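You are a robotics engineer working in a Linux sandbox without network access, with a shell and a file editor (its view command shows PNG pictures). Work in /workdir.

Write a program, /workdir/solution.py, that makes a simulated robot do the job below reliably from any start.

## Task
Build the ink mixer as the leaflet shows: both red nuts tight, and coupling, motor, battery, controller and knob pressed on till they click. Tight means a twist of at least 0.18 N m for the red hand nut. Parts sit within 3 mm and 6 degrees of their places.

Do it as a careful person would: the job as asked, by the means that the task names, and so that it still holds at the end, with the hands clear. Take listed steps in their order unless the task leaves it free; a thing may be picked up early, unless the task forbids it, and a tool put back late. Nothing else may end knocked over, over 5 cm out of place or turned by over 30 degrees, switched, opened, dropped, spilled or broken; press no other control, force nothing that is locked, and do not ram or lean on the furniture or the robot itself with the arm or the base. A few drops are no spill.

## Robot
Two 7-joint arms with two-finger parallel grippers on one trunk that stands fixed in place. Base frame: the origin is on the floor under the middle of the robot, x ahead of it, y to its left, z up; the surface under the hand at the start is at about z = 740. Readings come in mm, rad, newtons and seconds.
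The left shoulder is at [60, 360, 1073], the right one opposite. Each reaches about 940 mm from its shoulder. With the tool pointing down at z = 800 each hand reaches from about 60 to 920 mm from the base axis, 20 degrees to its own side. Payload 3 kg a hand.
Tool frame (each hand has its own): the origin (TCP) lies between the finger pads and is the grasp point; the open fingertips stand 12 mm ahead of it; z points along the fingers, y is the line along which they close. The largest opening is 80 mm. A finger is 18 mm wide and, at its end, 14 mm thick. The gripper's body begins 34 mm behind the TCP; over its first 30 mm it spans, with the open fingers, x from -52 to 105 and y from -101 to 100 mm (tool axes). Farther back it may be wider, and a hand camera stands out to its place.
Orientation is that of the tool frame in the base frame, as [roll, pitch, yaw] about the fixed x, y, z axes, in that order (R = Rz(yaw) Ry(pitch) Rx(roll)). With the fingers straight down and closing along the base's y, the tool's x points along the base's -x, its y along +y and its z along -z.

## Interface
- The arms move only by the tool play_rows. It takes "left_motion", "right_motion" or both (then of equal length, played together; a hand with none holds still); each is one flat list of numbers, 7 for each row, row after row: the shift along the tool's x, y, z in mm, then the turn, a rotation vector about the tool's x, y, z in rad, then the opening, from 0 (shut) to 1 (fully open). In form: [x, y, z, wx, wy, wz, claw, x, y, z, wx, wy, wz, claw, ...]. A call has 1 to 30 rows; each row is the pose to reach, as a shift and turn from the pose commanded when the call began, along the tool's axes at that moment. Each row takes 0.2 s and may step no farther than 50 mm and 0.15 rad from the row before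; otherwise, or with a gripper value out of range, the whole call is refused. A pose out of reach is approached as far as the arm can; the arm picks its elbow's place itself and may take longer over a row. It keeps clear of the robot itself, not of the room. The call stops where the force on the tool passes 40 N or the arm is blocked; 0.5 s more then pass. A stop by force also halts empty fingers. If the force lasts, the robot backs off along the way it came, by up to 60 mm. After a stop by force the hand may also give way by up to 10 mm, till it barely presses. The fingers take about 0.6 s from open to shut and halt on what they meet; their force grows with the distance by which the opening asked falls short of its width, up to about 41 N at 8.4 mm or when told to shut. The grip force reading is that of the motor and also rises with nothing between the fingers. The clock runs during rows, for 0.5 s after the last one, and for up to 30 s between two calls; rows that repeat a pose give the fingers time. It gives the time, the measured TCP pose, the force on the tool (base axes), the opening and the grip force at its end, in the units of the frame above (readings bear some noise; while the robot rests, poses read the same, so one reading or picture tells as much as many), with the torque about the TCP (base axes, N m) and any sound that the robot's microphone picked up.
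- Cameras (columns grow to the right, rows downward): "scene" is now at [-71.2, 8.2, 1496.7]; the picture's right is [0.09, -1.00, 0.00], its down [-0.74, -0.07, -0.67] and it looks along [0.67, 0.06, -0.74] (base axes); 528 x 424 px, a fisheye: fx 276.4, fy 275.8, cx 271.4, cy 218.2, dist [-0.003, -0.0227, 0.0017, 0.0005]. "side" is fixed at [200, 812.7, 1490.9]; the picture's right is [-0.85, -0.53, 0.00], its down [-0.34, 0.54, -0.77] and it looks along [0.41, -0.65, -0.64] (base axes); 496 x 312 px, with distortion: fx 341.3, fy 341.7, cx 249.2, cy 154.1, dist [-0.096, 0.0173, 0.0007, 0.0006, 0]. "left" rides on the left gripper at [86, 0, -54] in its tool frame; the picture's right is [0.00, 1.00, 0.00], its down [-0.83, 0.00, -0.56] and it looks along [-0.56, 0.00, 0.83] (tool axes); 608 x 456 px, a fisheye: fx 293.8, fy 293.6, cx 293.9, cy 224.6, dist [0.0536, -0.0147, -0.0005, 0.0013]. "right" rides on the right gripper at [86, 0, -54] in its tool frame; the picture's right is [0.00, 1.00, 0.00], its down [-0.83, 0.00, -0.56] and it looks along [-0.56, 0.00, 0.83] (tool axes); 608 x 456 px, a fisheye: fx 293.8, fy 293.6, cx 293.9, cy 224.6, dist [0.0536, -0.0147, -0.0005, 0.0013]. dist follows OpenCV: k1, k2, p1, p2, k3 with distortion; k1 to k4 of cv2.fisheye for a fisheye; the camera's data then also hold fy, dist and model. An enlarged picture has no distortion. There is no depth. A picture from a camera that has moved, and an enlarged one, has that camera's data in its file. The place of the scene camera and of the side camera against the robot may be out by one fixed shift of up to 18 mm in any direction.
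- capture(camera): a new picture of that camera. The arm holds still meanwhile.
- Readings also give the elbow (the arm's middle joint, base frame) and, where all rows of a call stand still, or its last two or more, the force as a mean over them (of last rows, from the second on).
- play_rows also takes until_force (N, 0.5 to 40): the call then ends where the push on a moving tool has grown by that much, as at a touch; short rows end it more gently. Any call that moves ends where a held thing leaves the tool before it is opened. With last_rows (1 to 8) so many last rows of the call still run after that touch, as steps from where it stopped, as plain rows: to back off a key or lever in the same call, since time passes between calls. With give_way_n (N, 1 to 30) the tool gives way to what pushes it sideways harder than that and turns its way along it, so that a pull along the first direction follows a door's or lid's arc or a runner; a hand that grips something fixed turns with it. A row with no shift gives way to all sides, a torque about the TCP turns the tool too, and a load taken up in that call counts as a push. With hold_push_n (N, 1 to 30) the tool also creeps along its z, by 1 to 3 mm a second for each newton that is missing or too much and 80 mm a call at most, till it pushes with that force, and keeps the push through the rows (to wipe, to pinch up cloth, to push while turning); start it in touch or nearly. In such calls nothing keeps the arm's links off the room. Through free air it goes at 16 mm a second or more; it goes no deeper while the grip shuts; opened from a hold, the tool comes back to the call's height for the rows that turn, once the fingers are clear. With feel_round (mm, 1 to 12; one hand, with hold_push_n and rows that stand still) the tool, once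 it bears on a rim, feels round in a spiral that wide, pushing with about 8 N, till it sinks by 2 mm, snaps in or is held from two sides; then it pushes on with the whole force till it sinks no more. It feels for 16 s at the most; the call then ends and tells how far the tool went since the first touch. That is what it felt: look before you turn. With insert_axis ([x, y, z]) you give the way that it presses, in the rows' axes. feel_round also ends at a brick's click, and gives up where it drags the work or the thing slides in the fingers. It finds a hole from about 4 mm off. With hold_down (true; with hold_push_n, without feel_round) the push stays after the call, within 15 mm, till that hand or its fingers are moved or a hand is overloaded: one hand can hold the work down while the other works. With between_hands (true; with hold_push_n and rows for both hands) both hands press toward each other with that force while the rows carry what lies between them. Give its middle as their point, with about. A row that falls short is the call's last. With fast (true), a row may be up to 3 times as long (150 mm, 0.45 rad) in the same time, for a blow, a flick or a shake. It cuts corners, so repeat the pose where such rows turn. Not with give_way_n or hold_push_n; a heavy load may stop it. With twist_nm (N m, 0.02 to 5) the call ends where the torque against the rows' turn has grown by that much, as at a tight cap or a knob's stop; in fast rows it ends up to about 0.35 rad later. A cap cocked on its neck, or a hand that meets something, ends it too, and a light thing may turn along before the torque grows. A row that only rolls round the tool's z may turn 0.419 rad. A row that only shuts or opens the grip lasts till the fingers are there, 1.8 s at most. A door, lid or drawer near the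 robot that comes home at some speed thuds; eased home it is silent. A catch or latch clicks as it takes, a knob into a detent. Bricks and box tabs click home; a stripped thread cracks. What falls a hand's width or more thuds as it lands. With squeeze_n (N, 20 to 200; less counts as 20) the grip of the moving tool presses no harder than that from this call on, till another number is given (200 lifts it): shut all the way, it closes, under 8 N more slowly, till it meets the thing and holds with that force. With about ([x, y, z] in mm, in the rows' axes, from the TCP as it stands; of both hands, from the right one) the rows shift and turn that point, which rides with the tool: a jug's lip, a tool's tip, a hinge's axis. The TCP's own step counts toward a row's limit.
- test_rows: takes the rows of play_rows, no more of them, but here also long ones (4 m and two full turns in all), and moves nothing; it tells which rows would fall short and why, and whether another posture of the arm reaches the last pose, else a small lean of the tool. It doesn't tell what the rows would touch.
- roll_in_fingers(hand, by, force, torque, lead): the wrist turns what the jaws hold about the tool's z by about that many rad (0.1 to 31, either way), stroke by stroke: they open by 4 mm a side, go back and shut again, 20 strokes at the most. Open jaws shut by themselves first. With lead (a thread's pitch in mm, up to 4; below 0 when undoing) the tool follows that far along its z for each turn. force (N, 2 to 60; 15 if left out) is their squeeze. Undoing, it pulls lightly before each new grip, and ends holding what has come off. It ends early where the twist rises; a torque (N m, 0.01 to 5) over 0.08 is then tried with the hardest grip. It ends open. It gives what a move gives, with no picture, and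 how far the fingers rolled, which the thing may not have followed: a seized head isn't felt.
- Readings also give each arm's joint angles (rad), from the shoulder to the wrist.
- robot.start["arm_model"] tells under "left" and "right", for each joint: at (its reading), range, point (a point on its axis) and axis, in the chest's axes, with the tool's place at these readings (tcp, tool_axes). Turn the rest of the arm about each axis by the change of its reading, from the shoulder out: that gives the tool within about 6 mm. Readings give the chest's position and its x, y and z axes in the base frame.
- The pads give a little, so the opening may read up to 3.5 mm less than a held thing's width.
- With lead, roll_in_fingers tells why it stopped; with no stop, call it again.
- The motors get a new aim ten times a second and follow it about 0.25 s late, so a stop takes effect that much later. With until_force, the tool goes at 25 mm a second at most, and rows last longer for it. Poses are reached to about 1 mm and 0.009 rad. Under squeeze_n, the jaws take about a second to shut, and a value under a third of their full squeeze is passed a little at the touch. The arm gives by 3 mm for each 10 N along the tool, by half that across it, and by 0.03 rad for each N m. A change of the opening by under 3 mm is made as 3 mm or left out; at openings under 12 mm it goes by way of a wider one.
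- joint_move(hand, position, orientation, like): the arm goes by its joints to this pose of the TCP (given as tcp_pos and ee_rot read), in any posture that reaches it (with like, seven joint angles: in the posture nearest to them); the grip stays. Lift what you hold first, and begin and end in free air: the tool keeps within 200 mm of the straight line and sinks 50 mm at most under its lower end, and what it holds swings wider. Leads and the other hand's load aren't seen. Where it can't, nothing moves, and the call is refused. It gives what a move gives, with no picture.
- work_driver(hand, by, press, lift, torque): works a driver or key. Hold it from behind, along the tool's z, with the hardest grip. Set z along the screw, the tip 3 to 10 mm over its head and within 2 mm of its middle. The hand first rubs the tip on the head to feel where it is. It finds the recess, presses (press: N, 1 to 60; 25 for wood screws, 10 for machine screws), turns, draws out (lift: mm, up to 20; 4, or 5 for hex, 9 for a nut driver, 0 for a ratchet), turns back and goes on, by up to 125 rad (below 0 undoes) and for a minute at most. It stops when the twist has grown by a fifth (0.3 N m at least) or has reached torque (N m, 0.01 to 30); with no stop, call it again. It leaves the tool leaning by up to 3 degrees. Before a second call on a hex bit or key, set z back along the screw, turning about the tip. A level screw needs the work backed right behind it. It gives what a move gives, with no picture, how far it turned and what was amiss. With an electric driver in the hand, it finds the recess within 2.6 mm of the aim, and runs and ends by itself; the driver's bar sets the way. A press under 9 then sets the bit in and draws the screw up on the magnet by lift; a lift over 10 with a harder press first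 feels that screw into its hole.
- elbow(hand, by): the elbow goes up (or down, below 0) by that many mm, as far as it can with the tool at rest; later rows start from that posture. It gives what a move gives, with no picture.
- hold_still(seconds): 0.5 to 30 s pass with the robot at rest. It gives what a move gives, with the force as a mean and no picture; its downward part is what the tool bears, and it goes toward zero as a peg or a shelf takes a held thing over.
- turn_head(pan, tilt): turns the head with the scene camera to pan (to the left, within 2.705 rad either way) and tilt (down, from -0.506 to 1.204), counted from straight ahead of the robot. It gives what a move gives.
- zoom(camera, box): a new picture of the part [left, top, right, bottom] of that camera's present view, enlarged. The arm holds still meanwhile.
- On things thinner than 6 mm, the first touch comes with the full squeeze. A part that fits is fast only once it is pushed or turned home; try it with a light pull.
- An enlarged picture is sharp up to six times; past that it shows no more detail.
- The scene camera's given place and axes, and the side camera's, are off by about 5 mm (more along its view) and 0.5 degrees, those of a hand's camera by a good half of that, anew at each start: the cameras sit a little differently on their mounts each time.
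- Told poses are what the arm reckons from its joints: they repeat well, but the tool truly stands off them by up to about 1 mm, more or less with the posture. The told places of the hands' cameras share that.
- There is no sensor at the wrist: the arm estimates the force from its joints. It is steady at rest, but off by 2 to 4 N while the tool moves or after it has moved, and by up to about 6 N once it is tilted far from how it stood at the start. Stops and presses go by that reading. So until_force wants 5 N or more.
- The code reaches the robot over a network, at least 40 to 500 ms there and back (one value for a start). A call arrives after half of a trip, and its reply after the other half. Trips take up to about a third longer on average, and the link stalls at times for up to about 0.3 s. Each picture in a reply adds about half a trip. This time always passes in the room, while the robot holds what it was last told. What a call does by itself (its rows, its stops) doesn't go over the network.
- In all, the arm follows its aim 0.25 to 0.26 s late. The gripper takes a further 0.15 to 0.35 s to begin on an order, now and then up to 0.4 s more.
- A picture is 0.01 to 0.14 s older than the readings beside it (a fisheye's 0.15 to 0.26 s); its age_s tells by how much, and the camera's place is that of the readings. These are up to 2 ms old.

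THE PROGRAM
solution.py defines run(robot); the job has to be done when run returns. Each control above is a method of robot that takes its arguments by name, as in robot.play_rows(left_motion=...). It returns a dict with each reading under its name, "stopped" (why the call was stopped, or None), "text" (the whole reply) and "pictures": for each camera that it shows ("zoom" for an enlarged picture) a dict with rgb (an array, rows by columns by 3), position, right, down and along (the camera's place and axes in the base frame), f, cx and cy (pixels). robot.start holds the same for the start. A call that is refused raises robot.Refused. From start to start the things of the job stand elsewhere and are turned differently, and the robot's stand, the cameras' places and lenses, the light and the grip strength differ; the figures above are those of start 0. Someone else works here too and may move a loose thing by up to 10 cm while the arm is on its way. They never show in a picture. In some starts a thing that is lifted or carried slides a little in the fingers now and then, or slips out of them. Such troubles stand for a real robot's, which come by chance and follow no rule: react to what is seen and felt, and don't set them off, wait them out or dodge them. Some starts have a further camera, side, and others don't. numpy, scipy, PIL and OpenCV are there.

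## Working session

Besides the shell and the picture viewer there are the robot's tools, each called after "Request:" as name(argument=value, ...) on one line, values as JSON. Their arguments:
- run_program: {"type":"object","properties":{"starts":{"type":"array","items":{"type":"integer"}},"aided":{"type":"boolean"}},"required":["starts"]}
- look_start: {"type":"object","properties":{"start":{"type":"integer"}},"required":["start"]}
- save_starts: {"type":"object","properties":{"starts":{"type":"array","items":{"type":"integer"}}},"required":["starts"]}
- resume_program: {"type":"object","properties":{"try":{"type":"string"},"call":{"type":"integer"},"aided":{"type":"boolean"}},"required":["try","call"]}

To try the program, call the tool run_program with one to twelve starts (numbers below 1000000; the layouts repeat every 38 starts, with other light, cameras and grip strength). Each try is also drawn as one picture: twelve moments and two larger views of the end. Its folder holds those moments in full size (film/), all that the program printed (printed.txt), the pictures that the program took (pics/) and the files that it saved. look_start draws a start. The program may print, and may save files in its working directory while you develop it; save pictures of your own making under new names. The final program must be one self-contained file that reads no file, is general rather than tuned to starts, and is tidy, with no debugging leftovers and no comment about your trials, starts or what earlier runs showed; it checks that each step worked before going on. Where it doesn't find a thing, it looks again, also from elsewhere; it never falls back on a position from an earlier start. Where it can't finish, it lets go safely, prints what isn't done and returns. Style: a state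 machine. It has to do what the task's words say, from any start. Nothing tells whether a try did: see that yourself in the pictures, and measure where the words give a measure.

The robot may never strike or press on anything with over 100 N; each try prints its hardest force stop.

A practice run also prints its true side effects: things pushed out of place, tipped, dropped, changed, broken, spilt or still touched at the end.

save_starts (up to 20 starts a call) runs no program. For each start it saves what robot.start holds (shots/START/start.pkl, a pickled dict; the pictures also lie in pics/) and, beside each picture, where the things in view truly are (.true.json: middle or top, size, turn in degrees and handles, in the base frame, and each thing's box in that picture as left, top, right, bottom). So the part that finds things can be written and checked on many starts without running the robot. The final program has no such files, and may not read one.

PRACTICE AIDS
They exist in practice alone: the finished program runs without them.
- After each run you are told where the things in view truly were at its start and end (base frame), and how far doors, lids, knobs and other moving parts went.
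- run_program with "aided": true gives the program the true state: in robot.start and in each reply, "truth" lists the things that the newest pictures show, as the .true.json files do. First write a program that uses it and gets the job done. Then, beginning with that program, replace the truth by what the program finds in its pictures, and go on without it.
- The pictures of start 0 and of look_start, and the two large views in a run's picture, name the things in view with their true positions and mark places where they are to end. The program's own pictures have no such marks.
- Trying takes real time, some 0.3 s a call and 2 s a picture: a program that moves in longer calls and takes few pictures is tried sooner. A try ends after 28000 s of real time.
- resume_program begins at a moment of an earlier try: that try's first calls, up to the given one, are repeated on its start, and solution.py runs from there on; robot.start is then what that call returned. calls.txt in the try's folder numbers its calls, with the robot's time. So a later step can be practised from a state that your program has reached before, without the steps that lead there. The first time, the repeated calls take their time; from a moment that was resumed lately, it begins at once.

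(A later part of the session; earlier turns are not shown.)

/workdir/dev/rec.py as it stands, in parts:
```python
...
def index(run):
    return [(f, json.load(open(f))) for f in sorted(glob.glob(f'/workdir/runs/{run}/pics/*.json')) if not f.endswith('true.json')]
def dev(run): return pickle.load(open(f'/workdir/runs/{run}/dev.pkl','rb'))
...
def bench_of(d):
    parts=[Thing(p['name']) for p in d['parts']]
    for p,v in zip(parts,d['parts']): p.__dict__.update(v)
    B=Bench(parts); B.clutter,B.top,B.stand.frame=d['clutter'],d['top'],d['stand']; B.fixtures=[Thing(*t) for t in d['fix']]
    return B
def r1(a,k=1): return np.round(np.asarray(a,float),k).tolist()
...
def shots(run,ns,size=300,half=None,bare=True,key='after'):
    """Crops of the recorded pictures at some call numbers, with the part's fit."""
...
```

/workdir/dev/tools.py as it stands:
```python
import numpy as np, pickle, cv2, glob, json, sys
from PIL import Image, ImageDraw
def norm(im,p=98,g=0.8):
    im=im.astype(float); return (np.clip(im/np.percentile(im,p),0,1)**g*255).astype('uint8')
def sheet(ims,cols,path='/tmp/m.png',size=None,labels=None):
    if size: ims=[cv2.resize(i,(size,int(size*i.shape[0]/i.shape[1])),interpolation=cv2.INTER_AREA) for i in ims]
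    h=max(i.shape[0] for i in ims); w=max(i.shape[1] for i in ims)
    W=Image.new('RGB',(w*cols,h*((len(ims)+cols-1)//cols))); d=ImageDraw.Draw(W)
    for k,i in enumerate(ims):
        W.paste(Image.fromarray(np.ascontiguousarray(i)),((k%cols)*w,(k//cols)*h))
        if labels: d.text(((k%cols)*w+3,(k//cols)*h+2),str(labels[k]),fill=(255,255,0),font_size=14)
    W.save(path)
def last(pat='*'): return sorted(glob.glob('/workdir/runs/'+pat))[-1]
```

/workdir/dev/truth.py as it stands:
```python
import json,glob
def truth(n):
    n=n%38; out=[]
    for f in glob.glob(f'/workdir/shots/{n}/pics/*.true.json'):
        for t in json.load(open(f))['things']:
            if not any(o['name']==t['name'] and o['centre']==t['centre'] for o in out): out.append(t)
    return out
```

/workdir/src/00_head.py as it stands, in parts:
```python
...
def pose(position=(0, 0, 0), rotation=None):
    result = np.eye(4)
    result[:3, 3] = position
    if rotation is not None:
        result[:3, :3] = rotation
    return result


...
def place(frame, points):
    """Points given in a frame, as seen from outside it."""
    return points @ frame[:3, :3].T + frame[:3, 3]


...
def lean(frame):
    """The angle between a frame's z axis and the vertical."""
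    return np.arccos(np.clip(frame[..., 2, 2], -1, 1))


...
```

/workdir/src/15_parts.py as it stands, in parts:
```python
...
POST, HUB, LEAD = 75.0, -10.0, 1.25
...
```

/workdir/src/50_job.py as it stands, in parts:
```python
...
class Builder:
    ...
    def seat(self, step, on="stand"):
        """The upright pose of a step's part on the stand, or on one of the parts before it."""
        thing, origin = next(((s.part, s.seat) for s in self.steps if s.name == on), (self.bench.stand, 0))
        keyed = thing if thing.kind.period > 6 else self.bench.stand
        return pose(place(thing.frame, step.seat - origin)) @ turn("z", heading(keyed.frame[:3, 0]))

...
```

Request:
run_program(starts=[119,122,125,126,130,132])

```text
start 119: the program ran to its end; ended at 1783 s after 595 calls; force stops 0; side effects: none; picture: runs/026_start119/film.png
truly, at the start (base frame, mm): mixer stand middle [688.0, 47.0, 801.0], turned -16.0 degrees; mixing beaker middle [794.0, 497.0, 783.0], turned 140.0 degrees; stirring paddle middle [809.0, 321.0, 806.0], turned -44.0 degrees; splash lid middle [783.0, 233.0, 756.0], turned -119.0 degrees; spacer tube middle [763.0, 408.0, 792.0], turned -79.0 degrees; spacer tube middle [642.0, 565.0, 752.0], turned 0.0 degrees; mixer bridge middle [795.0, -196.0, 756.0], turned -89.0 degrees; shaft bush middle [637.0, 416.0, 756.0], turned -126.0 degrees; red hand nut middle [561.0, -121.0, 757.0], turned 60.0 degrees; red hand nut middle [552.0, -191.0, 757.0], turned 168.0 degrees; drive coupling middle [549.0, 407.0, 754.0], turned 33.0 degrees; mixer motor middle [532.0, 290.0, 769.0], turned 178.0 degrees; battery pack middle [683.0, -351.0, 763.0], turned -64.0 degrees; speed controller middle [674.0,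 -161.0, 763.0], turned 17.0 degrees; speed knob middle [625.0, -337.0, 757.0], turned -145.0 degrees; mixer parts board middle [730.0, 365.0, 752.0], turned -90.0 degrees
truly, at the end (base frame, mm): mixer stand middle [592.0, 66.0, 801.0], turned -13.0 degrees; mixing beaker middle [582.0, 67.0, 789.0], turned 142.0 degrees; stirring paddle middle [582.0, 67.0, 816.0], turned -43.0 degrees; splash lid middle [582.0, 68.0, 826.0], turned -116.0 degrees; spacer tube middle [665.0, 49.0, 798.0], turned -77.0 degrees; spacer tube middle [519.0, 82.0, 798.0], turned 107.0 degrees; mixer bridge middle [592.0, 66.0, 850.0], turned -13.0 degrees; shaft bush middle [583.0, 68.0, 852.0], turned -133.0 degrees; red hand nut middle [519.0, 83.0, 861.0], turned -156.0 degrees; red hand nut middle [665.0, 49.0, 861.0], turned 150.0 degrees; drive coupling middle [582.0, 67.0, 872.0], turned 33.0 degrees; mixer motor middle [582.0, 68.0, 894.0], turned -73.0 degrees; battery pack middle [595.0, 123.0, 872.0], turned 167.0 degrees; speed controller middle [570.0, 14.0, 868.0], turned -13.0 degrees; speed knob middle [570.0, 14.0, 883.0], turned -145.0 degrees; yellow t-shirt middle [475.0, -633.0, 772.0], its own corners (two of the hem, then the upper outer ends) [[470.0, -554.0, 741.0], [479.0, -626.0, 741.0], [376.0, -682.0, 741.0], [551.0, -578.0, 741.0]], the middle of its top edge [452.0, -717.0, 745.0], 21% lying open

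start 122: the program ran to its end; ended at 1956 s after 643 calls; force stops 3, the hardest at 66 N; side effects: none; picture: runs/026_start122/film.png
truly, at the start (base frame, mm): mixer stand middle [745.0, 223.0, 801.0], turned 99.0 degrees; mixing beaker middle [773.0, 636.0, 783.0], turned 103.0 degrees; stirring paddle middle [820.0, 511.0, 806.0], turned -90.0 degrees; splash lid middle [707.0, 429.0, 756.0], turned -45.0 degrees; spacer tube middle [659.0, 503.0, 792.0], turned -43.0 degrees; spacer tube middle [707.0, 582.0, 792.0], turned 6.0 degrees; mixer bridge middle [805.0, -50.0, 756.0], turned -90.0 degrees; shaft bush middle [624.0, 661.0, 756.0], turned 28.0 degrees; red hand nut middle [605.0, 35.0, 757.0], turned -90.0 degrees; red hand nut middle [489.0, -95.0, 749.0], turned -7.0 degrees; drive coupling middle [607.0, 555.0, 757.0], turned 81.0 degrees; mixer motor middle [561.0, 466.0, 772.0], turned -60.0 degrees; battery pack middle [680.0, -123.0, 763.0], turned -71.0 degrees; speed controller middle [714.0, -201.0, 763.0], turned -12.0 degrees; speed knob middle [587.0, -202.0, 757.0], turned -142.0 degrees
truly, at the end (base frame, mm): mixer stand middle [631.0, 121.0, 801.0], turned 97.0 degrees; mixing beaker middle [633.0, 112.0, 789.0], turned 126.0 degrees; stirring paddle middle [632.0, 112.0, 816.0], turned -97.0 degrees; splash lid middle [632.0, 112.0, 826.0], turned -82.0 degrees; spacer tube middle [641.0, 47.0, 798.0], turned -38.0 degrees; spacer tube middle [622.0, 196.0, 798.0], turned 22.0 degrees; mixer bridge middle [631.0, 122.0, 850.0], turned 97.0 degrees; shaft bush middle [632.0, 112.0, 852.0], turned 36.0 degrees; red hand nut middle [622.0, 196.0, 861.0], turned 104.0 degrees; red hand nut middle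 [641.0, 47.0, 861.0], turned -33.0 degrees; drive coupling middle [632.0, 112.0, 872.0], turned 142.0 degrees; mixer motor middle [632.0, 112.0, 894.0], turned -165.0 degrees; battery pack middle [577.0, 104.0, 872.0], turned -83.0 degrees; speed controller middle [688.0, 119.0, 868.0], turned 97.0 degrees; speed knob middle [688.0, 119.0, 883.0], turned 142.0 degrees; yellow t-shirt middle [474.0, -483.0, 772.0], its own corners (two of the hem, then the upper outer ends) [[470.0, -404.0, 741.0], [478.0, -476.0, 741.0], [376.0, -532.0, 741.0], [551.0, -428.0, 741.0]], the middle of its top edge [452.0, -567.0, 745.0], 21% lying open

start 125: the program ran to its end; ended at 1739 s after 484 calls; force stops 0; side effects: none; picture: runs/026_start125/film.png
truly, at the start (base frame, mm): mixer stand middle [698.0, 73.0, 801.0], turned -148.0 degrees; mixing beaker middle [641.0, 541.0, 779.0], turned -51.0 degrees; stirring paddle middle [748.0, 339.0, 806.0], turned -179.0 degrees; splash lid middle [656.0, 317.0, 756.0], turned 44.0 degrees; spacer tube middle [714.0, 435.0, 792.0], turned -9.0 degrees; spacer tube middle [611.0, 387.0, 792.0], turned -180.0 degrees; mixer bridge middle [755.0, -200.0, 756.0], turned -90.0 degrees; shaft bush middle [573.0, 513.0, 756.0], turned 7.0 degrees; red hand nut middle [499.0, -37.0, 749.0], turned 79.0 degrees; red hand nut middle [517.0, -403.0, 754.0], turned 5.0 degrees; drive coupling middle [556.0, 449.0, 757.0], turned -177.0 degrees; mixer motor middle [522.0, 275.0, 772.0], turned -25.0 degrees; battery pack middle [587.0, -104.0, 763.0], turned 58.0 degrees; speed controller middle [634.0, -229.0, 763.0], turned -40.0 degrees; speed knob middle [608.0, -341.0, 757.0], turned 127.0 degrees; mixer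 parts board middle [680.0, -225.0, 744.0], turned -90.0 degrees
truly, at the end (base frame, mm): mixer stand middle [641.0, 72.0, 801.0], turned -149.0 degrees; mixing beaker middle [650.0, 78.0, 789.0], turned -142.0 degrees; stirring paddle middle [650.0, 76.0, 816.0], turned -179.0 degrees; splash lid middle [650.0, 77.0, 826.0], turned 1.0 degrees; spacer tube middle [577.0, 33.0, 798.0], turned -10.0 degrees; spacer tube middle [706.0, 111.0, 798.0], turned -179.0 degrees; mixer bridge middle [641.0, 72.0, 850.0], turned -149.0 degrees; shaft bush middle [650.0, 77.0, 852.0], turned 2.0 degrees; red hand nut middle [705.0, 111.0, 861.0], turned 13.0 degrees; red hand nut middle [577.0, 33.0, 861.0], turned -166.0 degrees; drive coupling middle [650.0, 76.0, 872.0], turned -178.0 degrees; mixer motor middle [650.0, 77.0, 894.0], turned 83.0 degrees; battery pack middle [679.0, 29.0, 872.0], turned -149.0 degrees; speed controller middle [621.0, 125.0, 868.0], turned 31.0 degrees; speed knob middle [621.0, 125.0, 883.0], turned 128.0 degrees; yellow t-shirt middle [425.0, -633.0, 772.0], its own corners (two of the hem, then the upper outer ends) [[420.0, -554.0, 741.0], [429.0, -626.0, 741.0], [326.0, -682.0, 741.0], [501.0, -578.0, 741.0]], the middle of its top edge [402.0, -717.0, 745.0], 21% lying open

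start 126: the program ran to its end; ended at 1438 s after 457 calls; force stops 0; side effects: none; picture: runs/026_start126/film.png
truly, at the start (base frame, mm): mixer stand middle [627.0, 37.0, 801.0], turned 10.0 degrees; mixing beaker middle [570.0, 387.0, 783.0], turned -45.0 degrees; stirring paddle middle [755.0, 324.0, 806.0], turned 19.0 degrees; splash lid middle [827.0, 559.0, 748.0], turned 45.0 degrees; spacer tube middle [718.0, 492.0, 792.0], turned -22.0 degrees; spacer tube middle [616.0, 507.0, 792.0], turned 90.0 degrees; mixer bridge middle [755.0, -200.0, 756.0], turned -90.0 degrees; shaft bush middle [677.0, 371.0, 756.0], turned -11.0 degrees; red hand nut middle [535.0, -94.0, 757.0], turned -56.0 degrees; red hand nut middle [629.0, -430.0, 749.0], turned 88.0 degrees; drive coupling middle [499.0, 436.0, 754.0], turned 62.0 degrees; mixer motor middle [525.0, 240.0, 772.0], turned -120.0 degrees; battery pack middle [716.0, -332.0, 763.0], turned 23.0 degrees; speed controller middle [550.0, -158.0, 763.0], turned 89.0 degrees; speed knob middle [554.0, -370.0, 757.0], turned -91.0 degrees; mixer parts board middle [680.0, -225.0, 744.0], turned -90.0 degrees
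truly, at the end (base frame, mm): mixer stand middle [589.0, 62.0, 801.0], turned 4.0 degrees; mixing beaker middle [580.0, 61.0, 789.0], turned -41.0 degrees; stirring paddle middle [580.0, 62.0, 816.0], turned 19.0 degrees; splash lid middle [580.0, 62.0, 826.0], turned -57.0 degrees; spacer tube middle [664.0, 67.0, 798.0], turned -17.0 degrees; spacer tube middle [514.0, 57.0, 798.0], turned 94.0 degrees; mixer bridge middle [590.0, 63.0, 850.0], turned 4.0 degrees; shaft bush middle [580.0, 61.0, 852.0], turned -11.0 degrees; red hand nut middle [515.0, 57.0, 861.0], turned -131.0 degrees; red hand nut middle [664.0, 67.0, 861.0], turned 49.0 degrees; drive coupling middle [580.0, 62.0, 872.0], turned 64.0 degrees; mixer motor middle [580.0, 62.0, 894.0], turned 153.0 degrees; battery pack middle [576.0, 118.0, 872.0], turned 4.0 degrees; speed controller middle [583.0, 6.0, 868.0], turned -176.0 degrees; speed knob middle [583.0, 6.0, 883.0], turned -87.0 degrees; yellow t-shirt middle [425.0, -633.0, 772.0], its own corners (two of the hem, then the upper outer ends) [[420.0, -554.0, 741.0], [429.0, -626.0, 741.0], [326.0, -682.0, 741.0], [501.0, -578.0, 741.0]], the middle of its top edge [402.0, -717.0, 745.0], 21% lying open

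start 130: the program ran to its end; ended at 1670 s after 568 calls; force stops 1, the hardest at 40 N; side effects: none; picture: runs/026_start130/film.png
truly, at the start (base frame, mm): mixer stand middle [720.0, 9.0, 801.0], turned -14.0 degrees; mixing beaker middle [579.0, 490.0, 779.0], turned 175.0 degrees; stirring paddle middle [758.0, 324.0, 806.0], turned 69.0 degrees; splash lid middle [806.0, 402.0, 756.0], turned -166.0 degrees; spacer tube middle [705.0, 461.0, 792.0], turned 103.0 degrees; spacer tube middle [717.0, 385.0, 792.0], turned -66.0 degrees; mixer bridge middle [755.0, -250.0, 756.0], turned -90.0 degrees; shaft bush middle [656.0, 430.0, 756.0], turned -118.0 degrees; red hand nut middle [486.0, -122.0, 754.0], turned -99.0 degrees; red hand nut middle [571.0, -330.0, 757.0], turned 82.0 degrees; drive coupling middle [501.0, 401.0, 754.0], turned 130.0 degrees; mixer motor middle [529.0, 265.0, 772.0], turned 55.0 degrees; battery pack middle [710.0, -434.0, 761.0], turned -179.0 degrees; speed controller middle [603.0, -165.0, 763.0], turned -81.0 degrees; speed knob middle [469.0, -352.0, 749.0], turned 43.0 degrees; mixer parts board middle [680.0, -275.0, 744.0], turned -90.0 degrees
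truly, at the end (base frame, mm): mixer stand middle [609.0, 31.0, 801.0], turned -16.0 degrees; mixing beaker middle [600.0, 34.0, 789.0], turned 130.0 degrees; stirring paddle middle [600.0, 34.0, 816.0], turned 74.0 degrees; splash lid middle [600.0, 34.0, 826.0], turned -61.0 degrees; spacer tube middle [537.0, 52.0, 798.0], turned 104.0 degrees; spacer tube middle [681.0, 10.0, 798.0], turned -67.0 degrees; mixer bridge middle [610.0, 31.0, 850.0], turned -16.0 degrees; shaft bush middle [600.0, 34.0, 852.0], turned -138.0 degrees; red hand nut middle [681.0, 10.0, 861.0], turned 31.0 degrees; red hand nut middle [537.0, 52.0, 861.0], turned 89.0 degrees; drive coupling middle [600.0, 34.0, 872.0], turned 166.0 degrees; mixer motor middle [600.0, 34.0, 894.0], turned -119.0 degrees; battery pack middle [615.0, 88.0, 872.0], turned 164.0 degrees; speed controller middle [585.0, -20.0, 868.0], turned 164.0 degrees; speed knob middle [585.0, -20.0, 883.0], turned -77.0 degrees; tag bundle middle [625.0, -620.0, 754.0], turned -90.0 degrees

start 132: the program ran to its end; ended at 1520 s after 576 calls; force stops 0; side effects: im nut on the floor; picture: runs/026_start132/film.png
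truly, at the start (base frame, mm): mixer stand middle [806.0, 74.0, 801.0], turned -78.0 degrees; mixing beaker middle [808.0, 508.0, 783.0], turned -115.0 degrees; stirring paddle middle [878.0, 363.0, 806.0], turned 39.0 degrees; splash lid middle [846.0, 256.0, 756.0], turned 161.0 degrees; spacer tube middle [816.0, 364.0, 792.0], turned -171.0 degrees; spacer tube middle [719.0, 336.0, 792.0], turned -34.0 degrees; mixer bridge middle [855.0, -200.0, 756.0], turned -90.0 degrees; shaft bush middle [683.0, 417.0, 756.0], turned -141.0 degrees; red hand nut middle [587.0, -91.0, 749.0], turned 49.0 degrees; red hand nut middle [661.0, -335.0, 757.0], turned 3.0 degrees; drive coupling middle [673.0, 542.0, 752.0], turned -175.0 degrees; mixer motor middle [556.0, 195.0, 764.0], turned -161.0 degrees; battery pack middle [839.0, -344.0, 763.0], turned 62.0 degrees; speed controller middle [733.0, -203.0, 763.0], turned 85.0 degrees; speed knob middle [529.0, -192.0, 749.0], turned -158.0 degrees
truly, at the end (base frame, mm): mixer stand middle [572.0, 80.0, 801.0], turned -66.0 degrees; mixing beaker middle [569.0, 89.0, 789.0], turned -121.0 degrees; stirring paddle middle [569.0, 89.0, 816.0], turned 39.0 degrees; splash lid middle [569.0, 88.0, 826.0], turned 114.0 degrees; spacer tube middle [602.0, 11.0, 798.0], turned -170.0 degrees; spacer tube middle [542.0, 148.0, 798.0], turned -40.0 degrees; mixer bridge middle [572.0, 79.0, 850.0], turned -66.0 degrees; shaft bush middle [569.0, 89.0, 852.0], turned -138.0 degrees; red hand nut middle [176.0, 209.0, 9.0], turned 104.0 degrees; red hand nut middle [661.0, -335.0, 757.0], turned 3.0 degrees; drive coupling middle [673.0, 542.0, 752.0], turned -175.0 degrees; mixer motor middle [522.0, -334.0, 782.0],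 turned -75.0 degrees; battery pack middle [839.0, -344.0, 763.0], turned 62.0 degrees; speed controller middle [733.0, -203.0, 763.0], turned 85.0 degrees; speed knob middle [529.0, -192.0, 749.0], turned -158.0 degrees; yellow t-shirt middle [525.0, -633.0, 772.0], its own corners (two of the hem, then the upper outer ends) [[520.0, -554.0, 741.0], [529.0, -626.0, 741.0], [426.0, -682.0, 741.0], [601.0, -578.0, 741.0]], the middle of its top edge [502.0, -717.0, 745.0], 21% lying open
Not done: nut, nut, coupling, motor, battery, controller, knob
```

```bash
cd /workdir; python3 dev/sum.py 026; grep -n "locate nut" runs/026_start132/log.txt | head
```

```text
026_start119 t1777 DRAW_STAND@27 beak@58 padd@90 lid@111 spac@134 S brid@196 f bush@221 SLIP PUT_BACK@232 DROPPED@232 SEARCH@232 nut@263 coup@316 moto@338 S batt@383 S PICK_FAILED@416 SEARCH@425 S SLIP short460 PUT_BACK@466 DROPPED@466 SEARCH@466 S cont@532 knob@561 FINISH@594 
026_start122 t1951 nut@27 S DRAW_STAND@47 FORCE DRAW_STAND@58 FORCE DRAW_STAND@68 FORCE beak@95 padd@127 lid@149 spac@173 slid18/184 f f brid@223 S slid7/164 S SEARCH@268 bush@298 nut@320 coup@381 short7 PICK_FAILED@387 short7 PICK_FAILED@395 SEARCH@396 moto@432 S batt@478 SEARCH@486 S f f cont@542 S knob@600 f FINISH@642 
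026_start125 t1728 DRAW_STAND@27 beak@57 f padd@91 lid@113 spac@140 f brid@185 bush@207 nut@231 S REACH coup@306 moto@330 S batt@370 S f cont@420 knob@448 FINISH@482 
026_start126 t1430 DRAW_STAND@27 beak@58 padd@88 lid@109 spac@135 brid@179 bush@201 nut@224 coup@276 moto@298 S batt@344 S cont@387 knob@418 f FINISH@455 
026_start130 t1661 DRAW_STAND@27 FORCE DRAW_STAND@39 beak@68 padd@102 lid@125 spac@149 f brid@193 bush@215 nut@237 f S coup@318 moto@340 SEARCH@345 S batt@395 S slid8/172 cont@439 S knob@494 PICK_FAILED@503 PICK_FAILED@513 SEARCH@514 PICK_FAILED@533 FINISH@566 
026_start132 t1512 moto@27 S REACH REFUSED short291 PUT_BACK@44 UNTWIST S DRAW_STAND@80 beak@112 padd@141 SLIP short413 PUT_BACK@153 DROPPED@153 SEARCH@153 lid@184 spac@207 f brid@255 bush@279 SLIP heard:thud short249 PUT_BACK@294 DROPPED@294 SEARCH@294 nut@325 BAD@356 S SLIP heard:thud short119 PUT_BACK@371 DROPPED@371 SEARCH@371 heard:thud, thud SEARCH@383 SEARCH@409 SEARCH@438 SEARCH@465 SEARCH@492 SEARCH@519 SEARCH@548 GIVE_UP@575 FINISH@575 ['Not done: nut, nut, coupling, motor, battery, controller, knob']
230:[325] t858 locate nut
255:[356] t950 locate nut
273:[383] t1036 locate nut
278:[409] t1097 locate nut
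284:[438] t1170 locate nut
289:[465] t1238 locate nut
294:[492] t1306 locate nut
299:[519] t1374 locate nut
305:[548] t1444 locate nut
310:[575] t1512 locate nut
```

```bash
cd /workdir; cat dev/lg.sh; sed -n '1,45p' runs/026_start132/log.txt | cut -c1-330; echo ......; sed -n '226,285p' runs/026_start132/log.txt | cut -c1-420
```

```text
#!/bin/bash
# lg.sh RUN FROM TO : the log between two call numbers, in short
awk -v a=$2 -v b=$3 'match($0,/^\[[0-9]+\]/){n=substr($0,2,RLENGTH-2)+0} n>=a && n<b' /workdir/runs/$1/log.txt | grep -v "until=10 at [^|]*w[0-9.]* $\|squee\|by=[0-9.]* at\|\] t[0-9]* \(plan\|pick\|release\|next_step\)" | sed 's/ (left hand)//;s/ (right hand)//;s/the twist at the wrist rose to the torque asked for/TWIST/;s/the \(left\|right\) tool went since the first touch/went/;s/hand=[a-z]* //;s/it sank and bears again, or is held from two sides/SANK/;s/^ *//' | cut -c1-${4:-190}
[0] t0 survey 
     tune [3, 5, 7, 9, 11, 13, 16, 18, 20, 22, 24, 27] True sh0.50 d[807.7, 73.7, 740.0]
     read_survey [3, 5, 7, 9, 11, 13, 16, 18, 20, 22, 24, 27] True
     found bea(808,510 L1) pad(879,365 L0) lid(847,257 L1) spa(720,336 L0) spa(816,365 L0) bri(856,-200 L0) bus(683,418 L4) nut(588,-91 L3) nut(663,-336 L3) cou(673,542 L92) mot(557,193 L90) bat(840,-345 L88) con(734,-203 L2) kno(530,-193 L2)
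     mounts [([-0.4, 0.8, 0.1], [-3.0, 8.0, -4.0]), ([0.7, 0.6, -0.2], [-2.0, 4.0, -8.0])] stand [807.7, 73.7, 740.0]
[27] t64 next_step 
[27] t64 clear_lane 
[27] t64 locate motor
     recognise [31, 33] [595.4, 208.6, 764.0] L89.6 sh0.60 ev264 sc0.44 rival [489.2, 170.9, 759.0] L86.5 sh0.44 ev57 sc0.31
[33] t114 plan motor
     STAGE right w48 z58 tilt 36->-48 lean 90->6 to [538.0, -414.0]
[33] t114 pick motor
     #39 r until=10 at [541.8, 187.9, 776.4] F[-0.0, 1.0, 0.0] w65.9 
     #40 r until=10 at [542.0, 187.5, 763.9] F[0.0, -0.0, 1.0] w65.9 
     #41 r squee=200 at [541.8, 187.7, 763.8] F[0.0, 1.0, 1.0] w47.7 
[42] t138 set_down motor
     #43 r  at [540.8, -229.0, 827.7] F[0.0, 1.0, -3.0] w47.7 right hand out of reach, approached as far as the arm can: row 27 (row 27: joint 5, 7 at its end (1 is at the shoulder); short by 8.0 mm and 0.052 rad)
     REFUSED play_rows row 1 steps farther than a row can; nothing moved
     #44 r  at [540.8, -229.0, 827.7] F[0.0, 1.0, -3.0] w47.7 row 1 steps farther than a row can; nothing moved
     TRAVEL SHORT right miss 291 to [541.0, -408.0, 825.0] tilt 48 joints [-0.97, 0.87, 0.97, 2.2, -2.86, -0.04, -3.65]
[44] t145 put_back motor
     #46 r hand=right by=135.73683218591236 at [542.5, 187.8, 828.7] F[-1.0, 0.0, -2.0] w47.7 
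     measure_hold [48] True sh0.64 d[0.4, 0.3, -0.6] rot[-1.0, 56.0, 2.0]
     #49 r until=8 at [541.7, 188.0, 769.7] F[-1.0, 1.0, -3.0] w47.7 
     #50 r until=5 at [541.7, 188.1, 766.7] F[0.0, 0.0, -2.0] w47.7 row 5 (right hand): TOUCH
[52] t161 locate motor
     #56 l hand=left by=70.80445676787531 at [557.1, 192.2, 904.7] F[1.0, -0.0, -0.0] w79.9 
     #60 l hand=left posit=[538.7, 579.9, 1061.2] orien=[3.138, -0.002, -3.14] like=[-0.4287713295022847, -0.05002415321303011, -0.00013911872741644647, 2.1549687088202054, -0.004687223868030475, 1.0370966615897104, -0.42525804951299984] at [538.4, 580.1, 1061.1] F[0.0, 0.0, -2.0] w79.9 
     recognise [58, 63] [598.9, 204.7, 763.3] L90.0 sh0.65 ev329 sc0.48 rival [490.5, 163.0, 762.5] L89.3 sh0.48 ev106 sc0.33
[63] t195 plan motor
     STAGE right w48 z58 tilt 36->-48 lean 90->6 to [522.0, -334.0]
[63] t195 pick motor
     #69 r until=10 at [545.4, 183.1, 775.1] F[0.0, 0.0, 0.0] w65.9 
     #70 r until=10 at [545.7, 183.0, 763.2] F[-0.0, 1.0, 1.0] w65.9 
     #71 r squee=200 at [545.5, 183.1, 763.2] F[0.0, 2.0, 2.0] w46.2 
[72] t219 set_down motor
     #74 r hand=right by=126.85667932540423 at [517.5, -327.9, 830.9] F[0.0, 1.0, -3.0] w46.2 
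     measure_hold [76] True sh0.56 d[-0.7, 0.1, 0.6] rot[-1.0, 1.0, 1.0]
     #77 r until=8 at [519.5, -329.4, 804.3] F[0.0, 1.0, -2.0] w46.2 
     #78 r until=5 at [519.4, -329.4, 800.3] F[-0.0, 1.0, -2.0] w46.2 row 6 (right hand): TOUCH
[80] t235 next_step motor
[80] t235 clear_lane 
[80] t235 draw_stand 
     track_mixer [84] True sh0.82 d[-2.3, 0.5, 1.3] rot[1.0, 0.0, 4.0]
     #86 l until=10 at [803.3, 83.8, 768.7] F[0.0, -2.0, 1.0] w13.3 
......
[320] t842 check bush
     track_mixer [322, 325] True sh0.77 d[-0.6, -0.8, -0.1] rot[-4.0, 2.0, -1.0]
     seat error [0.2, 0.6, 0.2] [568.9, 88.5, 845.4] L0.0 sh0.87 ev113 sc0.61 
[325] t858 next_step bush
[325] t858 locate nut
     recognise [329, 332] [587.9, -90.8, 741.1] L0.0 sh0.73 ev94 sc0.54 rival [587.9, -90.9, 765.0] L178.7 sh0.52 ev42 sc0.38
[332] t878 plan nut
     SEAT right w28 z22 tilt -0->0 lean 0->0 to [541.0, 147.0]
[332] t878 pick nut
     #336 r until=10 at [586.9, -90.5, 775.2] F[-1.0, -1.0, -2.0] w45.9 
     #337 r until=10 at [587.8, -91.0, 763.3] F[-1.0, 0.0, -1.0] w45.9 
     #338 r squee=200 at [588.1, -90.6, 763.5] F[0.0, 1.0, -1.0] w27.8 
[339] t893 carry nut
     measure_hold [342] True sh0.76 d[-2.5, -0.0, 2.1] rot[0.0, -35.0, -0.0]
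     track_mixer [342] True sh0.80 d[1.0, -0.2, 0.2] rot[-1.0, -2.0, -7.0]
[342] t898 insert nut
     #343 r until=10 at [542.2, 145.8, 893.5] F[0.0, 0.0, -1.0] w27.8 
     #344 r until=7 at [543.6, 146.3, 886.3] F[-0.0, -1.0, -1.0] w27.8 row 2 (right hand): TOUCH
[344] t902 screw nut
     #345 r hand=right by=31 lead=1.25 torqu=0.3 at [542.2, 145.7, 883.6] F[0.0, 1.0, -1.0] w0.0 fingers rolled: 3.316 | strokes: 2 | stopped: the grip shut on nothing
     #346 r hand=right by=31 lead=1.25 torqu=0.3 at [542.2, 145.7, 883.6] F[0.0, 1.0, -1.0] w0.0 fingers rolled: 0.0 | strokes: 0 | stopped: the jaws are shut, and hold nothing
     #347 r hand=right by=31 lead=1.25 torqu=0.3 at [542.2, 145.7, 883.6] F[0.0, 1.0, -1.0] w0.0 fingers rolled: 0.0 | strokes: 0 | stopped: the jaws are shut, and hold nothing
     #348 r hand=right by=31 lead=1.25 torqu=0.29 at [542.2, 145.7, 883.6] F[0.0, 1.0, -1.0] w0.0 fingers rolled: 0.0 | strokes: 0 | stopped: the jaws are shut, and hold nothing
     #349 r hand=right by=31 lead=1.25 torqu=0.26 at [542.2, 145.7, 883.6] F[0.0, 1.0, -1.0] w0.0 fingers rolled: 0.0 | strokes: 0 | stopped: the jaws are shut, and hold nothing
     #350 r hand=right by=31 lead=1.25 torqu=0.23 at [542.2, 145.7, 883.6] F[0.0, 1.0, -1.0] w0.0 fingers rolled: 0.0 | strokes: 0 | stopped: the jaws are shut, and hold nothing
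[350] t936 release nut
[352] t939 check nut
     track_mixer [354, 356] True sh0.74 d[0.3, -0.2, -0.1] rot[0.0, -2.0, 0.0]
     seat error [-0.2, 0.1, 0.2] [542.6, 148.6, 861.5] L2.4 sh0.25 ev-43 sc0.12 
[356] t950 locate nut
     recognise [360, 362] [547.0, 137.1, 867.0] L88.6 sh0.76 ev93 sc0.56 rival [545.3, 112.2, 872.4] L99.3 sh0.45 ev13 sc0.33
[362] t970 plan nut
     STAGE right w28 z14 tilt -32->41 lean 89->19 to [477.0, 289.0]
[362] t970 pick nut
     #367 r until=10 at [548.7, 122.6, 878.3] F[1.0, 1.0, -1.0] w45.9 
     #368 r until=10 at [548.4, 122.8, 867.4] F[2.0, 0.0, -0.0] w45.9 
     #369 r squee=200 at [546.3, 122.8, 867.7] F[-2.0, 0.0, 0.0] w27.8 
[370] t992 set_down nut
     #371 r  at [480.9, 289.6, 899.7] F[2.0, 1.0, -0.0] w0.0 heard: thud | row 20 (right hand): the held thing left the tool
     TRAVEL SHORT right miss 119 to [481.0, 290.0, 781.0] tilt 41 joints [1.45, 0.81, -0.52, 1.6, -0.51, 0.39, -1.77]
[371] t997 put_back nut
[371] t997 dropped nut
[371] t997 search nut
     #372 r  at [532.0, -478.7, 1047.5] F[0.0, -0.0, -1.0] w0.0 heard: thud, thud
     review [376, 378, 381, 383] 
     found nut? nut(663,-336 L3) cou(673,542 L92) mot(520,-330 L6) bat(840,-345 L88) con(734,-203 L2) kno(530,-193 L2)
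[383] t1036 next_step nut
[383] t1036 locate nut
[383] t1036 search nut
     review [385, 387, 389, 391, 393, 395, 398, 400, 402, 404, 406, 409] 
     found nut? nut(663,-336 L3) cou(673,542 L92) mot(523,-334 L0) bat(840,-345 L88) con(734,-203 L2) kno(530,-193 L2)
[409] t1097 next_step nut
[409] t1097 locate nut
[409] t1097 search nut
     #431 r hand=right by=29.368490546503836 at [724.9, -340.8, 979.6] F[-0.0, 0.0, -2.0] w79.5 
     review [412, 414, 416, 418, 420, 422, 425, 427, 429, 433, 435, 438] 
     found nut? nut(663,-336 L3) cou(673,542 L92) mot(523,-334 L0) bat(840,-345 L88) con(734,-203 L2) kno(530,-193 L2)
[438] t1170 next_step nut
[438] t1170 locate nut
[438] t1170 search nut
```

```bash
cd /workdir/dev; cat > nut1.py <<'E'
from rec import *
import re
for run in sorted(glob.glob('/workdir/runs/02[3-9]*')+glob.glob('/workdir/runs/0[3-9]*')):
    run=run.split('/')[-1]
    try: d=dev(run)
    except FileNotFoundError: continue
    L=open(f'/workdir/runs/{run}/log.txt').read()
    post={p[0]:p for p in d['post']}
    for s in d['snaps']:
        if s['state']=='screw':
            B=bench_of(s['bench']); p=post[s['n']]; T=pose(p[5],Rotation.from_euler('xyz',p[6]).as_matrix()); F=T@s['hold']
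            x=POST*(-1 if s['part']==7 else 1); seat=place(B.stand.frame,np.array([x,0,112.]))
            m=re.findall(r'#%d .*?(fingers rolled.*)'%(s['n']+1),L)
            mh=[l for l in L[:L.index('[%d] t'%s['n'])].splitlines() if 'measure_hold' in l][-1]
            print(run[4:],s['n'],'foot',r1(F[:3,3]-seat),'lean%.1f'%np.degrees(lean(F)),'stand z%.1f'%(seat[2]-852),'tool z %.1f'%T[2,3],mh[mh.index('sh'):],m[0][15:75])
E
python3 nut1.py
```

```text
start39 308 foot [-0.6, -1.7, 5.8] lean0.1 stand z0.7 tool z 873.5 sh0.77 d[-0.9, 0.0, 1.1] rot[0.0, -13.0, -0.0]  18.5 | strokes: 7
start39 338 foot [0.3, 0.0, 7.6] lean0.1 stand z0.1 tool z 874.3 sh0.66 d[-0.7, -0.0, 0.3] rot[-0.0, 12.0, -0.0]  18.151 | strokes: 7
start40 336 foot [0.1, -0.3, 7.5] lean0.1 stand z0.2 tool z 873.6 sh0.79 d[0.3, 0.1, 0.2] rot[-0.0, 14.0, 0.0]  17.104 | strokes: 6
start40 362 foot [0.8, 0.7, 6.2] lean0.2 stand z0.8 tool z 873.7 sh0.81 d[-0.7, 0.0, 0.6] rot[0.0, 6.0, 0.0]  18.151 | strokes: 7
start52 289 foot [1.6, -0.3, 6.9] lean0.4 stand z0.4 tool z 872.7 sh0.48 d[0.3, 0.0, -0.8] rot[0.0, -13.0, 0.0]  18.5 | strokes: 7
start52 472 foot [1.4, 0.2, 7.9] lean0.3 stand z-0.2 tool z 873.1 sh0.39 d[-0.1, 0.0, -0.6] rot[0.0, 2.0, 0.0]  18.85 | strokes: 7
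start52 502 foot [1.6, -1.3, 7.5] lean0.1 stand z0.4 tool z 874.6 sh0.39 d[0.6, 0.0, 1.4] rot[-0.0, -6.0, 0.0]  18.85 | strokes: 7
start64 339 foot [0.1, 0.1, 9.0] lean0.4 stand z1.1 tool z 876.6 sh0.80 d[-1.2, -0.0, 0.6] rot[-0.0, -7.0, 0.0]  18.675 | strokes: 7
start64 364 foot [0.1, -0.6, 5.9] lean0.2 stand z1.3 tool z 873.3 sh0.83 d[-0.2, -0.0, 0.6] rot[-0.0, -8.0, -0.0]  18.85 | strokes: 7
start42 269 foot [0.5, -0.5, 7.1] lean0.1 stand z0.6 tool z 874.1 sh0.82 d[-1.2, 0.0, 0.2] rot[-0.0, -8.0, -0.0]  19.722 | strokes: 7
start42 298 foot [-0.2, -1.3, 6.5] lean0.2 stand z0.9 tool z 881.3 sh0.81 d[-1.0, 0.1, 0.6] rot[0.0, -6.0, -0.0]  17.977 | strokes: 7
start51 292 foot [0.1, -0.2, 6.8] lean0.2 stand z1.4 tool z 874.8 sh0.75 d[-0.9, 0.0, 0.7] rot[-0.0, -3.0, 0.0]  20.071 | strokes: 7
start51 319 foot [0.1, 0.9, 6.0] lean0.4 stand z1.4 tool z 873.9 sh0.77 d[-1.2, -0.1, 0.9] rot[0.0, -7.0, 0.0]  18.151 | strokes: 7
start55 308 foot [1.2, -0.4, 6.3] lean0.5 stand z-0.3 tool z 872.5 sh0.82 d[-1.3, 0.0, 0.2] rot[0.0, -11.0, 0.0]  17.104 | strokes: 6
start55 340 foot [-0.5, -0.2, 8.6] lean0.5 stand z-1.9 tool z 874.8 sh0.83 d[-0.2, 0.1, 0.4] rot[1.0, 5.0, -0.0]  19.722 | strokes: 7
start60 291 foot [-0.2, 0.1, 6.4] lean0.2 stand z1.1 tool z 872.8 sh0.72 d[-0.0, -0.0, 0.3] rot[-0.0, 12.0, 0.0]  18.326 | strokes: 7
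start60 485 foot [0.1, -0.2, 6.3] lean0.4 stand z0.8 tool z 873.7 sh0.81 d[-0.7, -0.0, 0.3] rot[-0.0, 13.0, 0.0]  18.85 | strokes: 7
start63 320 foot [0.6, 0.0, 7.5] lean0.2 stand z0.6 tool z 878.1 sh0.47 d[-0.9, 0.0, -0.0] rot[-0.0, -27.0, 0.0]  17.104 | strokes: 6
start63 350 foot [-0.5, 0.6, 6.3] lean0.2 stand z1.2 tool z 872.9 sh0.78 d[-0.5, 0.1, 0.2] rot[-0.0, 7.0, 0.0]  19.373 | strokes: 7
start75 267 foot [0.6, 0.8, 6.6] lean0.1 stand z1.2 tool z 882.5 sh0.83 d[-0.8, -0.1, 0.5] rot[-0.0, 3.0, -0.0]  20.42 | strokes: 7
start75 292 foot [0.5, 0.6, 6.6] lean0.3 stand z1.0 tool z 873.3 sh0.80 d[-0.5, 0.1, 0.1] rot[-0.0, 2.0, 0.0]  17.977 | strokes: 7
start83 255 foot [0.2, 0.2, 5.6] lean0.2 stand z0.6 tool z 872.8 sh0.77 d[-0.8, 0.0, 0.7] rot[-0.0, -3.0, -0.0]  18.675 | strokes: 7
start83 284 foot [-1.2, -1.6, 8.5] lean0.5 stand z-1.8 tool z 879.1 sh0.78 d[-0.3, 0.0, -0.0] rot[-0.0, 17.0, -0.0]  17.802 | strokes: 7
start91 438 foot [0.0, 0.2, 7.3] lean0.2 stand z0.2 tool z 874.1 sh0.81 d[-0.7, -0.0, 0.2] rot[-0.0, 9.0, 0.0]  18.326 | strokes: 7
start91 465 foot [-0.1, -0.5, 7.4] lean0.2 stand z-0.5 tool z 872.9 sh0.73 d[-0.6, -0.0, 0.6] rot[0.0, 2.0, -0.0]  17.977 | strokes: 7
start119 281 foot [-0.4, 0.3, 9.4] lean0.4 stand z0.9 tool z 877.0 sh0.77 d[-1.3, -0.0, 0.3] rot[0.0, -12.0, 0.0]  20.071 | strokes: 7
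start119 307 foot [-0.6, -0.5, 7.4] lean0.1 stand z-0.0 tool z 873.8 sh0.83 d[-0.7, -0.0, 0.0] rot[-0.0, 8.0, 0.0]  18.675 | strokes: 7
start122 342 foot [-0.1, -0.6, 6.8] lean0.0 stand z-0.3 tool z 874.4 sh0.81 d[-0.4, 0.1, 0.0] rot[0.0, 9.0, -0.0]  18.5 | strokes: 7
start122 372 foot [0.4, -0.8, 8.9] lean0.2 stand z-0.3 tool z 877.0 sh0.78 d[-1.2, -0.1, -0.3] rot[-0.0, 6.0, -0.0]  18.5 | strokes: 7
start125 253 foot [0.1, 0.1, 7.0] lean0.4 stand z0.8 tool z 874.6 sh0.78 d[-0.3, -0.1, 0.5] rot[0.0, 4.0, 0.0]  17.279 | strokes: 7
start125 297 foot [-0.1, 1.1, 7.4] lean0.3 stand z0.8 tool z 874.6 sh0.78 d[-1.4, 0.0, -0.5] rot[0.0, 16.0, 0.0]  18.85 | strokes: 7
start126 243 foot [0.5, 0.1, 6.7] lean0.1 stand z0.9 tool z 873.2 sh0.79 d[-0.2, 0.0, -0.3] rot[-0.0, -1.0, -0.0]  17.279 | strokes: 7
start126 267 foot [-0.3, 0.5, 6.9] lean0.2 stand z-0.1 tool z 873.8 sh0.77 d[-0.8, -0.1, 0.5] rot[0.0, -2.0, -0.0]  18.151 | strokes: 7
start130 255 foot [-0.6, -0.0, 6.3] lean0.2 stand z-0.0 tool z 873.0 sh0.78 d[-1.4, 0.0, 0.3] rot[-1.0, -10.0, 0.0]  20.071 | strokes: 7
start130 309 foot [-0.1, -0.0, 6.8] lean0.1 stand z-0.1 tool z 874.3 sh0.83 d[-0.3, 0.0, 0.5] rot[0.0, 1.0, 0.0]  18.675 | strokes: 7
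start132 344 foot [0.9, 0.8, 7.5] lean0.2 stand z2.4 tool z 886.3 sh0.76 d[-2.5, -0.0, 2.1] rot[0.0, -35.0, -0.0]  3.316 | strokes: 2 | stopped: the grip shut on nothing
```

```bash
cd /workdir/dev; cat > v1.py <<'E'
from rec import *
run='026_start132'
ims=shots(run,[342],420,half=40)+shots(run,[362],420,half=40,bare=False)
sheet(ims,4)
E
grep -n "def sheet" -A8 viz.py tools.py | head -30; python3 v1.py
```

```text
tools.py:5:def sheet(ims,cols,path='/tmp/m.png',size=None,labels=None):
tools.py-6-    if size: ims=[cv2.resize(i,(size,int(size*i.shape[0]/i.shape[1])),interpolation=cv2.INTER_AREA) for i in ims]
tools.py-7-    h=max(i.shape[0] for i in ims); w=max(i.shape[1] for i in ims)
tools.py-8-    W=Image.new('RGB',(w*cols,h*((len(ims)+cols-1)//cols))); d=ImageDraw.Draw(W)
tools.py-9-    for k,i in enumerate(ims):
tools.py-10-        W.paste(Image.fromarray(np.ascontiguousarray(i)),((k%cols)*w,(k//cols)*h))
tools.py-11-        if labels: d.text(((k%cols)*w+3,(k//cols)*h+2),str(labels[k]),fill=(255,255,0),font_size=14)
tools.py-12-    W.save(path)
tools.py-13-def last(pat='*'): return sorted(glob.glob('/workdir/runs/'+pat))[-1]
```

View /tmp/m.png

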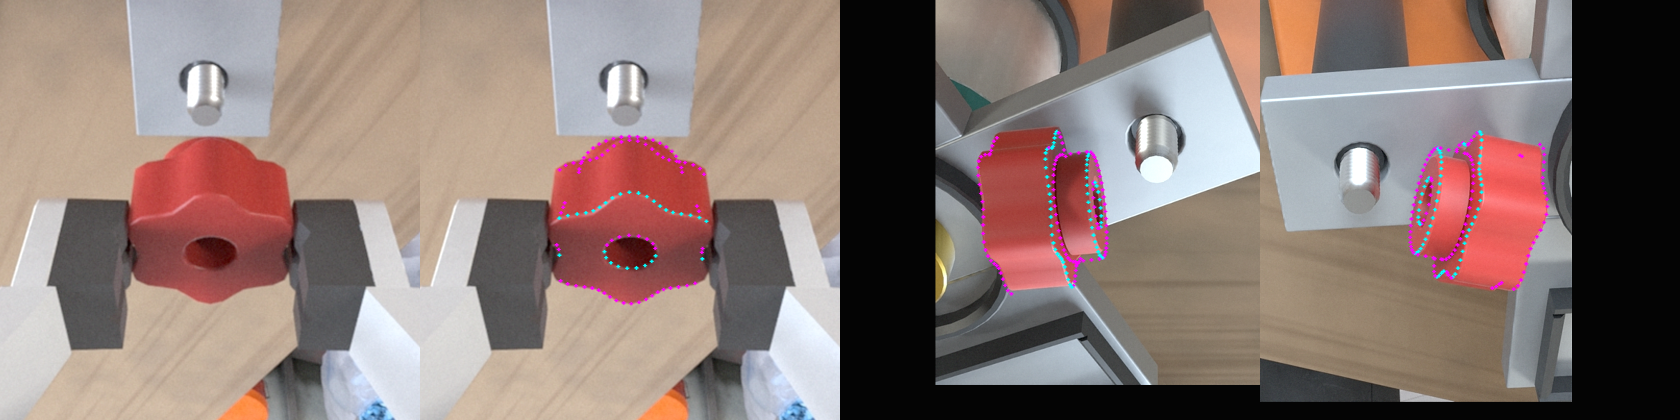

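```bash
cd /workdir; grep -E "mounts|tune |measure_hold|track_mixer|SEAT|STAGE|seat error" runs/026_start132/log.txt | sed -n '1,75p' | cut -c1-170
```

```text
     tune [3, 5, 7, 9, 11, 13, 16, 18, 20, 22, 24, 27] True sh0.50 d[807.7, 73.7, 740.0]
     mounts [([-0.4, 0.8, 0.1], [-3.0, 8.0, -4.0]), ([0.7, 0.6, -0.2], [-2.0, 4.0, -8.0])] stand [807.7, 73.7, 740.0]
     STAGE right w48 z58 tilt 36->-48 lean 90->6 to [538.0, -414.0]
     measure_hold [48] True sh0.64 d[0.4, 0.3, -0.6] rot[-1.0, 56.0, 2.0]
     STAGE right w48 z58 tilt 36->-48 lean 90->6 to [522.0, -334.0]
     measure_hold [76] True sh0.56 d[-0.7, 0.1, 0.6] rot[-1.0, 1.0, 1.0]
     track_mixer [84] True sh0.82 d[-2.3, 0.5, 1.3] rot[1.0, 0.0, 4.0]
     track_mixer [92] True sh0.79 d[3.1, -0.5, -0.2] rot[-0.0, -1.0, 219.0]
     tune [96, 100, 103] True sh0.74 d[2.5, -0.2, -0.0]
     tune [107, 109, 112] True sh0.79 d[-1.0, 0.5, 0.0]
     mounts [([0.3, 1.1, 0.3], [-3.0, 9.0, -3.0]), ([-0.4, 0.7, -1.7], [-3.0, 6.0, -6.0])] stand [573.3, 80.0, 741.1]
     SEAT left w56 z39 tilt 0->0 lean 0->0 to [569.0, 89.0]
     measure_hold [130] True sh0.88 d[0.1, -0.0, 0.1] rot[4.0, 2.0, -0.0]
     track_mixer [130] True sh0.83 d[0.1, 0.1, -0.3] rot[-1.0, 2.0, -1.0]
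     measure_hold [132] True sh0.91 d[0.1, -0.0, 0.1] rot[1.0, 1.0, 0.0]
     track_mixer [132] True sh0.87 d[-0.1, -0.0, 0.5] rot[2.0, -4.0, -1.0]
     track_mixer [139, 141] True sh0.79 d[0.1, -0.1, -0.2] rot[-3.0, 4.0, -1.0]
     seat error [0.5, 0.5, 0.2] [569.9, 88.8, 755.2] L0.0 sh0.76 ev227 sc0.50 
     SEAT left w12 z88 tilt -8->-8 lean 0->0 to [570.0, 89.0]
     SEAT left w12 z88 tilt -8->-8 lean 0->0 to [570.0, 89.0]
     measure_hold [176] True sh0.71 d[-0.2, -0.1, 0.1] rot[1.0, 2.0, -3.0]
     track_mixer [176] True sh0.70 d[-0.2, -0.0, 0.4] rot[-0.0, 0.0, 0.0]
     track_mixer [182, 184] True sh0.64 d[0.7, 0.4, 0.4] rot[6.0, -6.0, 3.0]
     seat error [0.3, 0.0, 0.2] [570.5, 88.8, 760.3] L0.0 sh0.76 ev192 sc0.49 
     SEAT left w58 z23 tilt -22->-22 lean 0->0 to [570.0, 89.0]
     measure_hold [198] True sh0.84 d[-0.5, -0.1, -0.3] rot[1.0, 8.0, -0.0]
     track_mixer [198] True sh0.77 d[-1.1, -0.4, -0.5] rot[-4.0, 5.0, -1.0]
     track_mixer [205, 207] True sh0.78 d[0.4, -0.2, -0.3] rot[1.0, -2.0, 1.0]
     seat error [0.6, 0.7, -0.2] [570.4, 88.2, 819.0] L0.0 sh0.88 ev217 sc0.60 
     SEAT left w24 z78 tilt -0->0 lean 0->0 to [541.0, 147.0]
     measure_hold [220] True sh0.86 d[-0.9, 0.1, 1.0] rot[-2.0, 10.0, 0.0]
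     track_mixer [220] True sh0.75 d[0.9, 0.3, -0.6] rot[-0.0, 2.0, -1.0]
     track_mixer [226, 229] True sh0.72 d[-0.5, 0.1, 0.9] rot[0.0, -1.0, 2.0]
     seat error [0.1, 0.4, -0.4] [541.9, 148.0, 755.0] L0.0 sh0.91 ev193 sc0.49 
     SEAT left w24 z78 tilt -8->-8 lean 0->0 to [606.0, 12.0]
     measure_hold [245] True sh0.80 d[-0.7, -0.0, 1.1] rot[-1.0, 11.0, 0.0]
     track_mixer [245] True sh0.75 d[-0.8, -0.1, -0.8] rot[-2.0, 0.0, -2.0]
     track_mixer [253, 255] True sh0.78 d[-1.4, -0.5, 0.7] rot[2.0, -0.0, -12.0]
     seat error [0.2, 0.0, -0.4] [602.8, 11.2, 754.8] L0.1 sh0.87 ev179 sc0.42 
     SEAT right w62 z12 tilt -0->0 lean 0->0 to [571.0, 80.0]
     measure_hold [271] True sh0.69 d[-0.1, 0.1, 0.8] rot[1.0, 2.0, 0.0]
     track_mixer [271] True sh0.70 d[1.9, -0.1, -0.1] rot[-1.0, -1.0, -5.0]
     track_mixer [277, 279] True sh0.58 d[-0.1, -0.5, 1.1] rot[3.0, 1.0, -2.0]
     seat error [0.2, 0.5, -0.8] [573.8, 78.7, 843.4] L0.2 sh0.66 ev996 sc0.47 
     SEAT left w28 z23 tilt -0->0 lean 0->0 to [570.0, 88.0]
     SEAT left w28 z23 tilt -0->0 lean 0->0 to [570.0, 88.0]
     measure_hold [315] True sh0.84 d[-0.4, 0.1, 0.1] rot[0.0, -3.0, -0.0]
     track_mixer [315] True sh0.73 d[-0.9, 1.4, -0.1] rot[3.0, -1.0, 9.0]
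     track_mixer [322, 325] True sh0.77 d[-0.6, -0.8, -0.1] rot[-4.0, 2.0, -1.0]
     seat error [0.2, 0.6, 0.2] [568.9, 88.5, 845.4] L0.0 sh0.87 ev113 sc0.61 
     SEAT right w28 z22 tilt -0->0 lean 0->0 to [541.0, 147.0]
     measure_hold [342] True sh0.76 d[-2.5, -0.0, 2.1] rot[0.0, -35.0, -0.0]
     track_mixer [342] True sh0.80 d[1.0, -0.2, 0.2] rot[-1.0, -2.0, -7.0]
     track_mixer [354, 356] True sh0.74 d[0.3, -0.2, -0.1] rot[0.0, -2.0, 0.0]
     seat error [-0.2, 0.1, 0.2] [542.6, 148.6, 861.5] L2.4 sh0.25 ev-43 sc0.12 
     STAGE right w28 z14 tilt -32->41 lean 89->19 to [477.0, 289.0]
```

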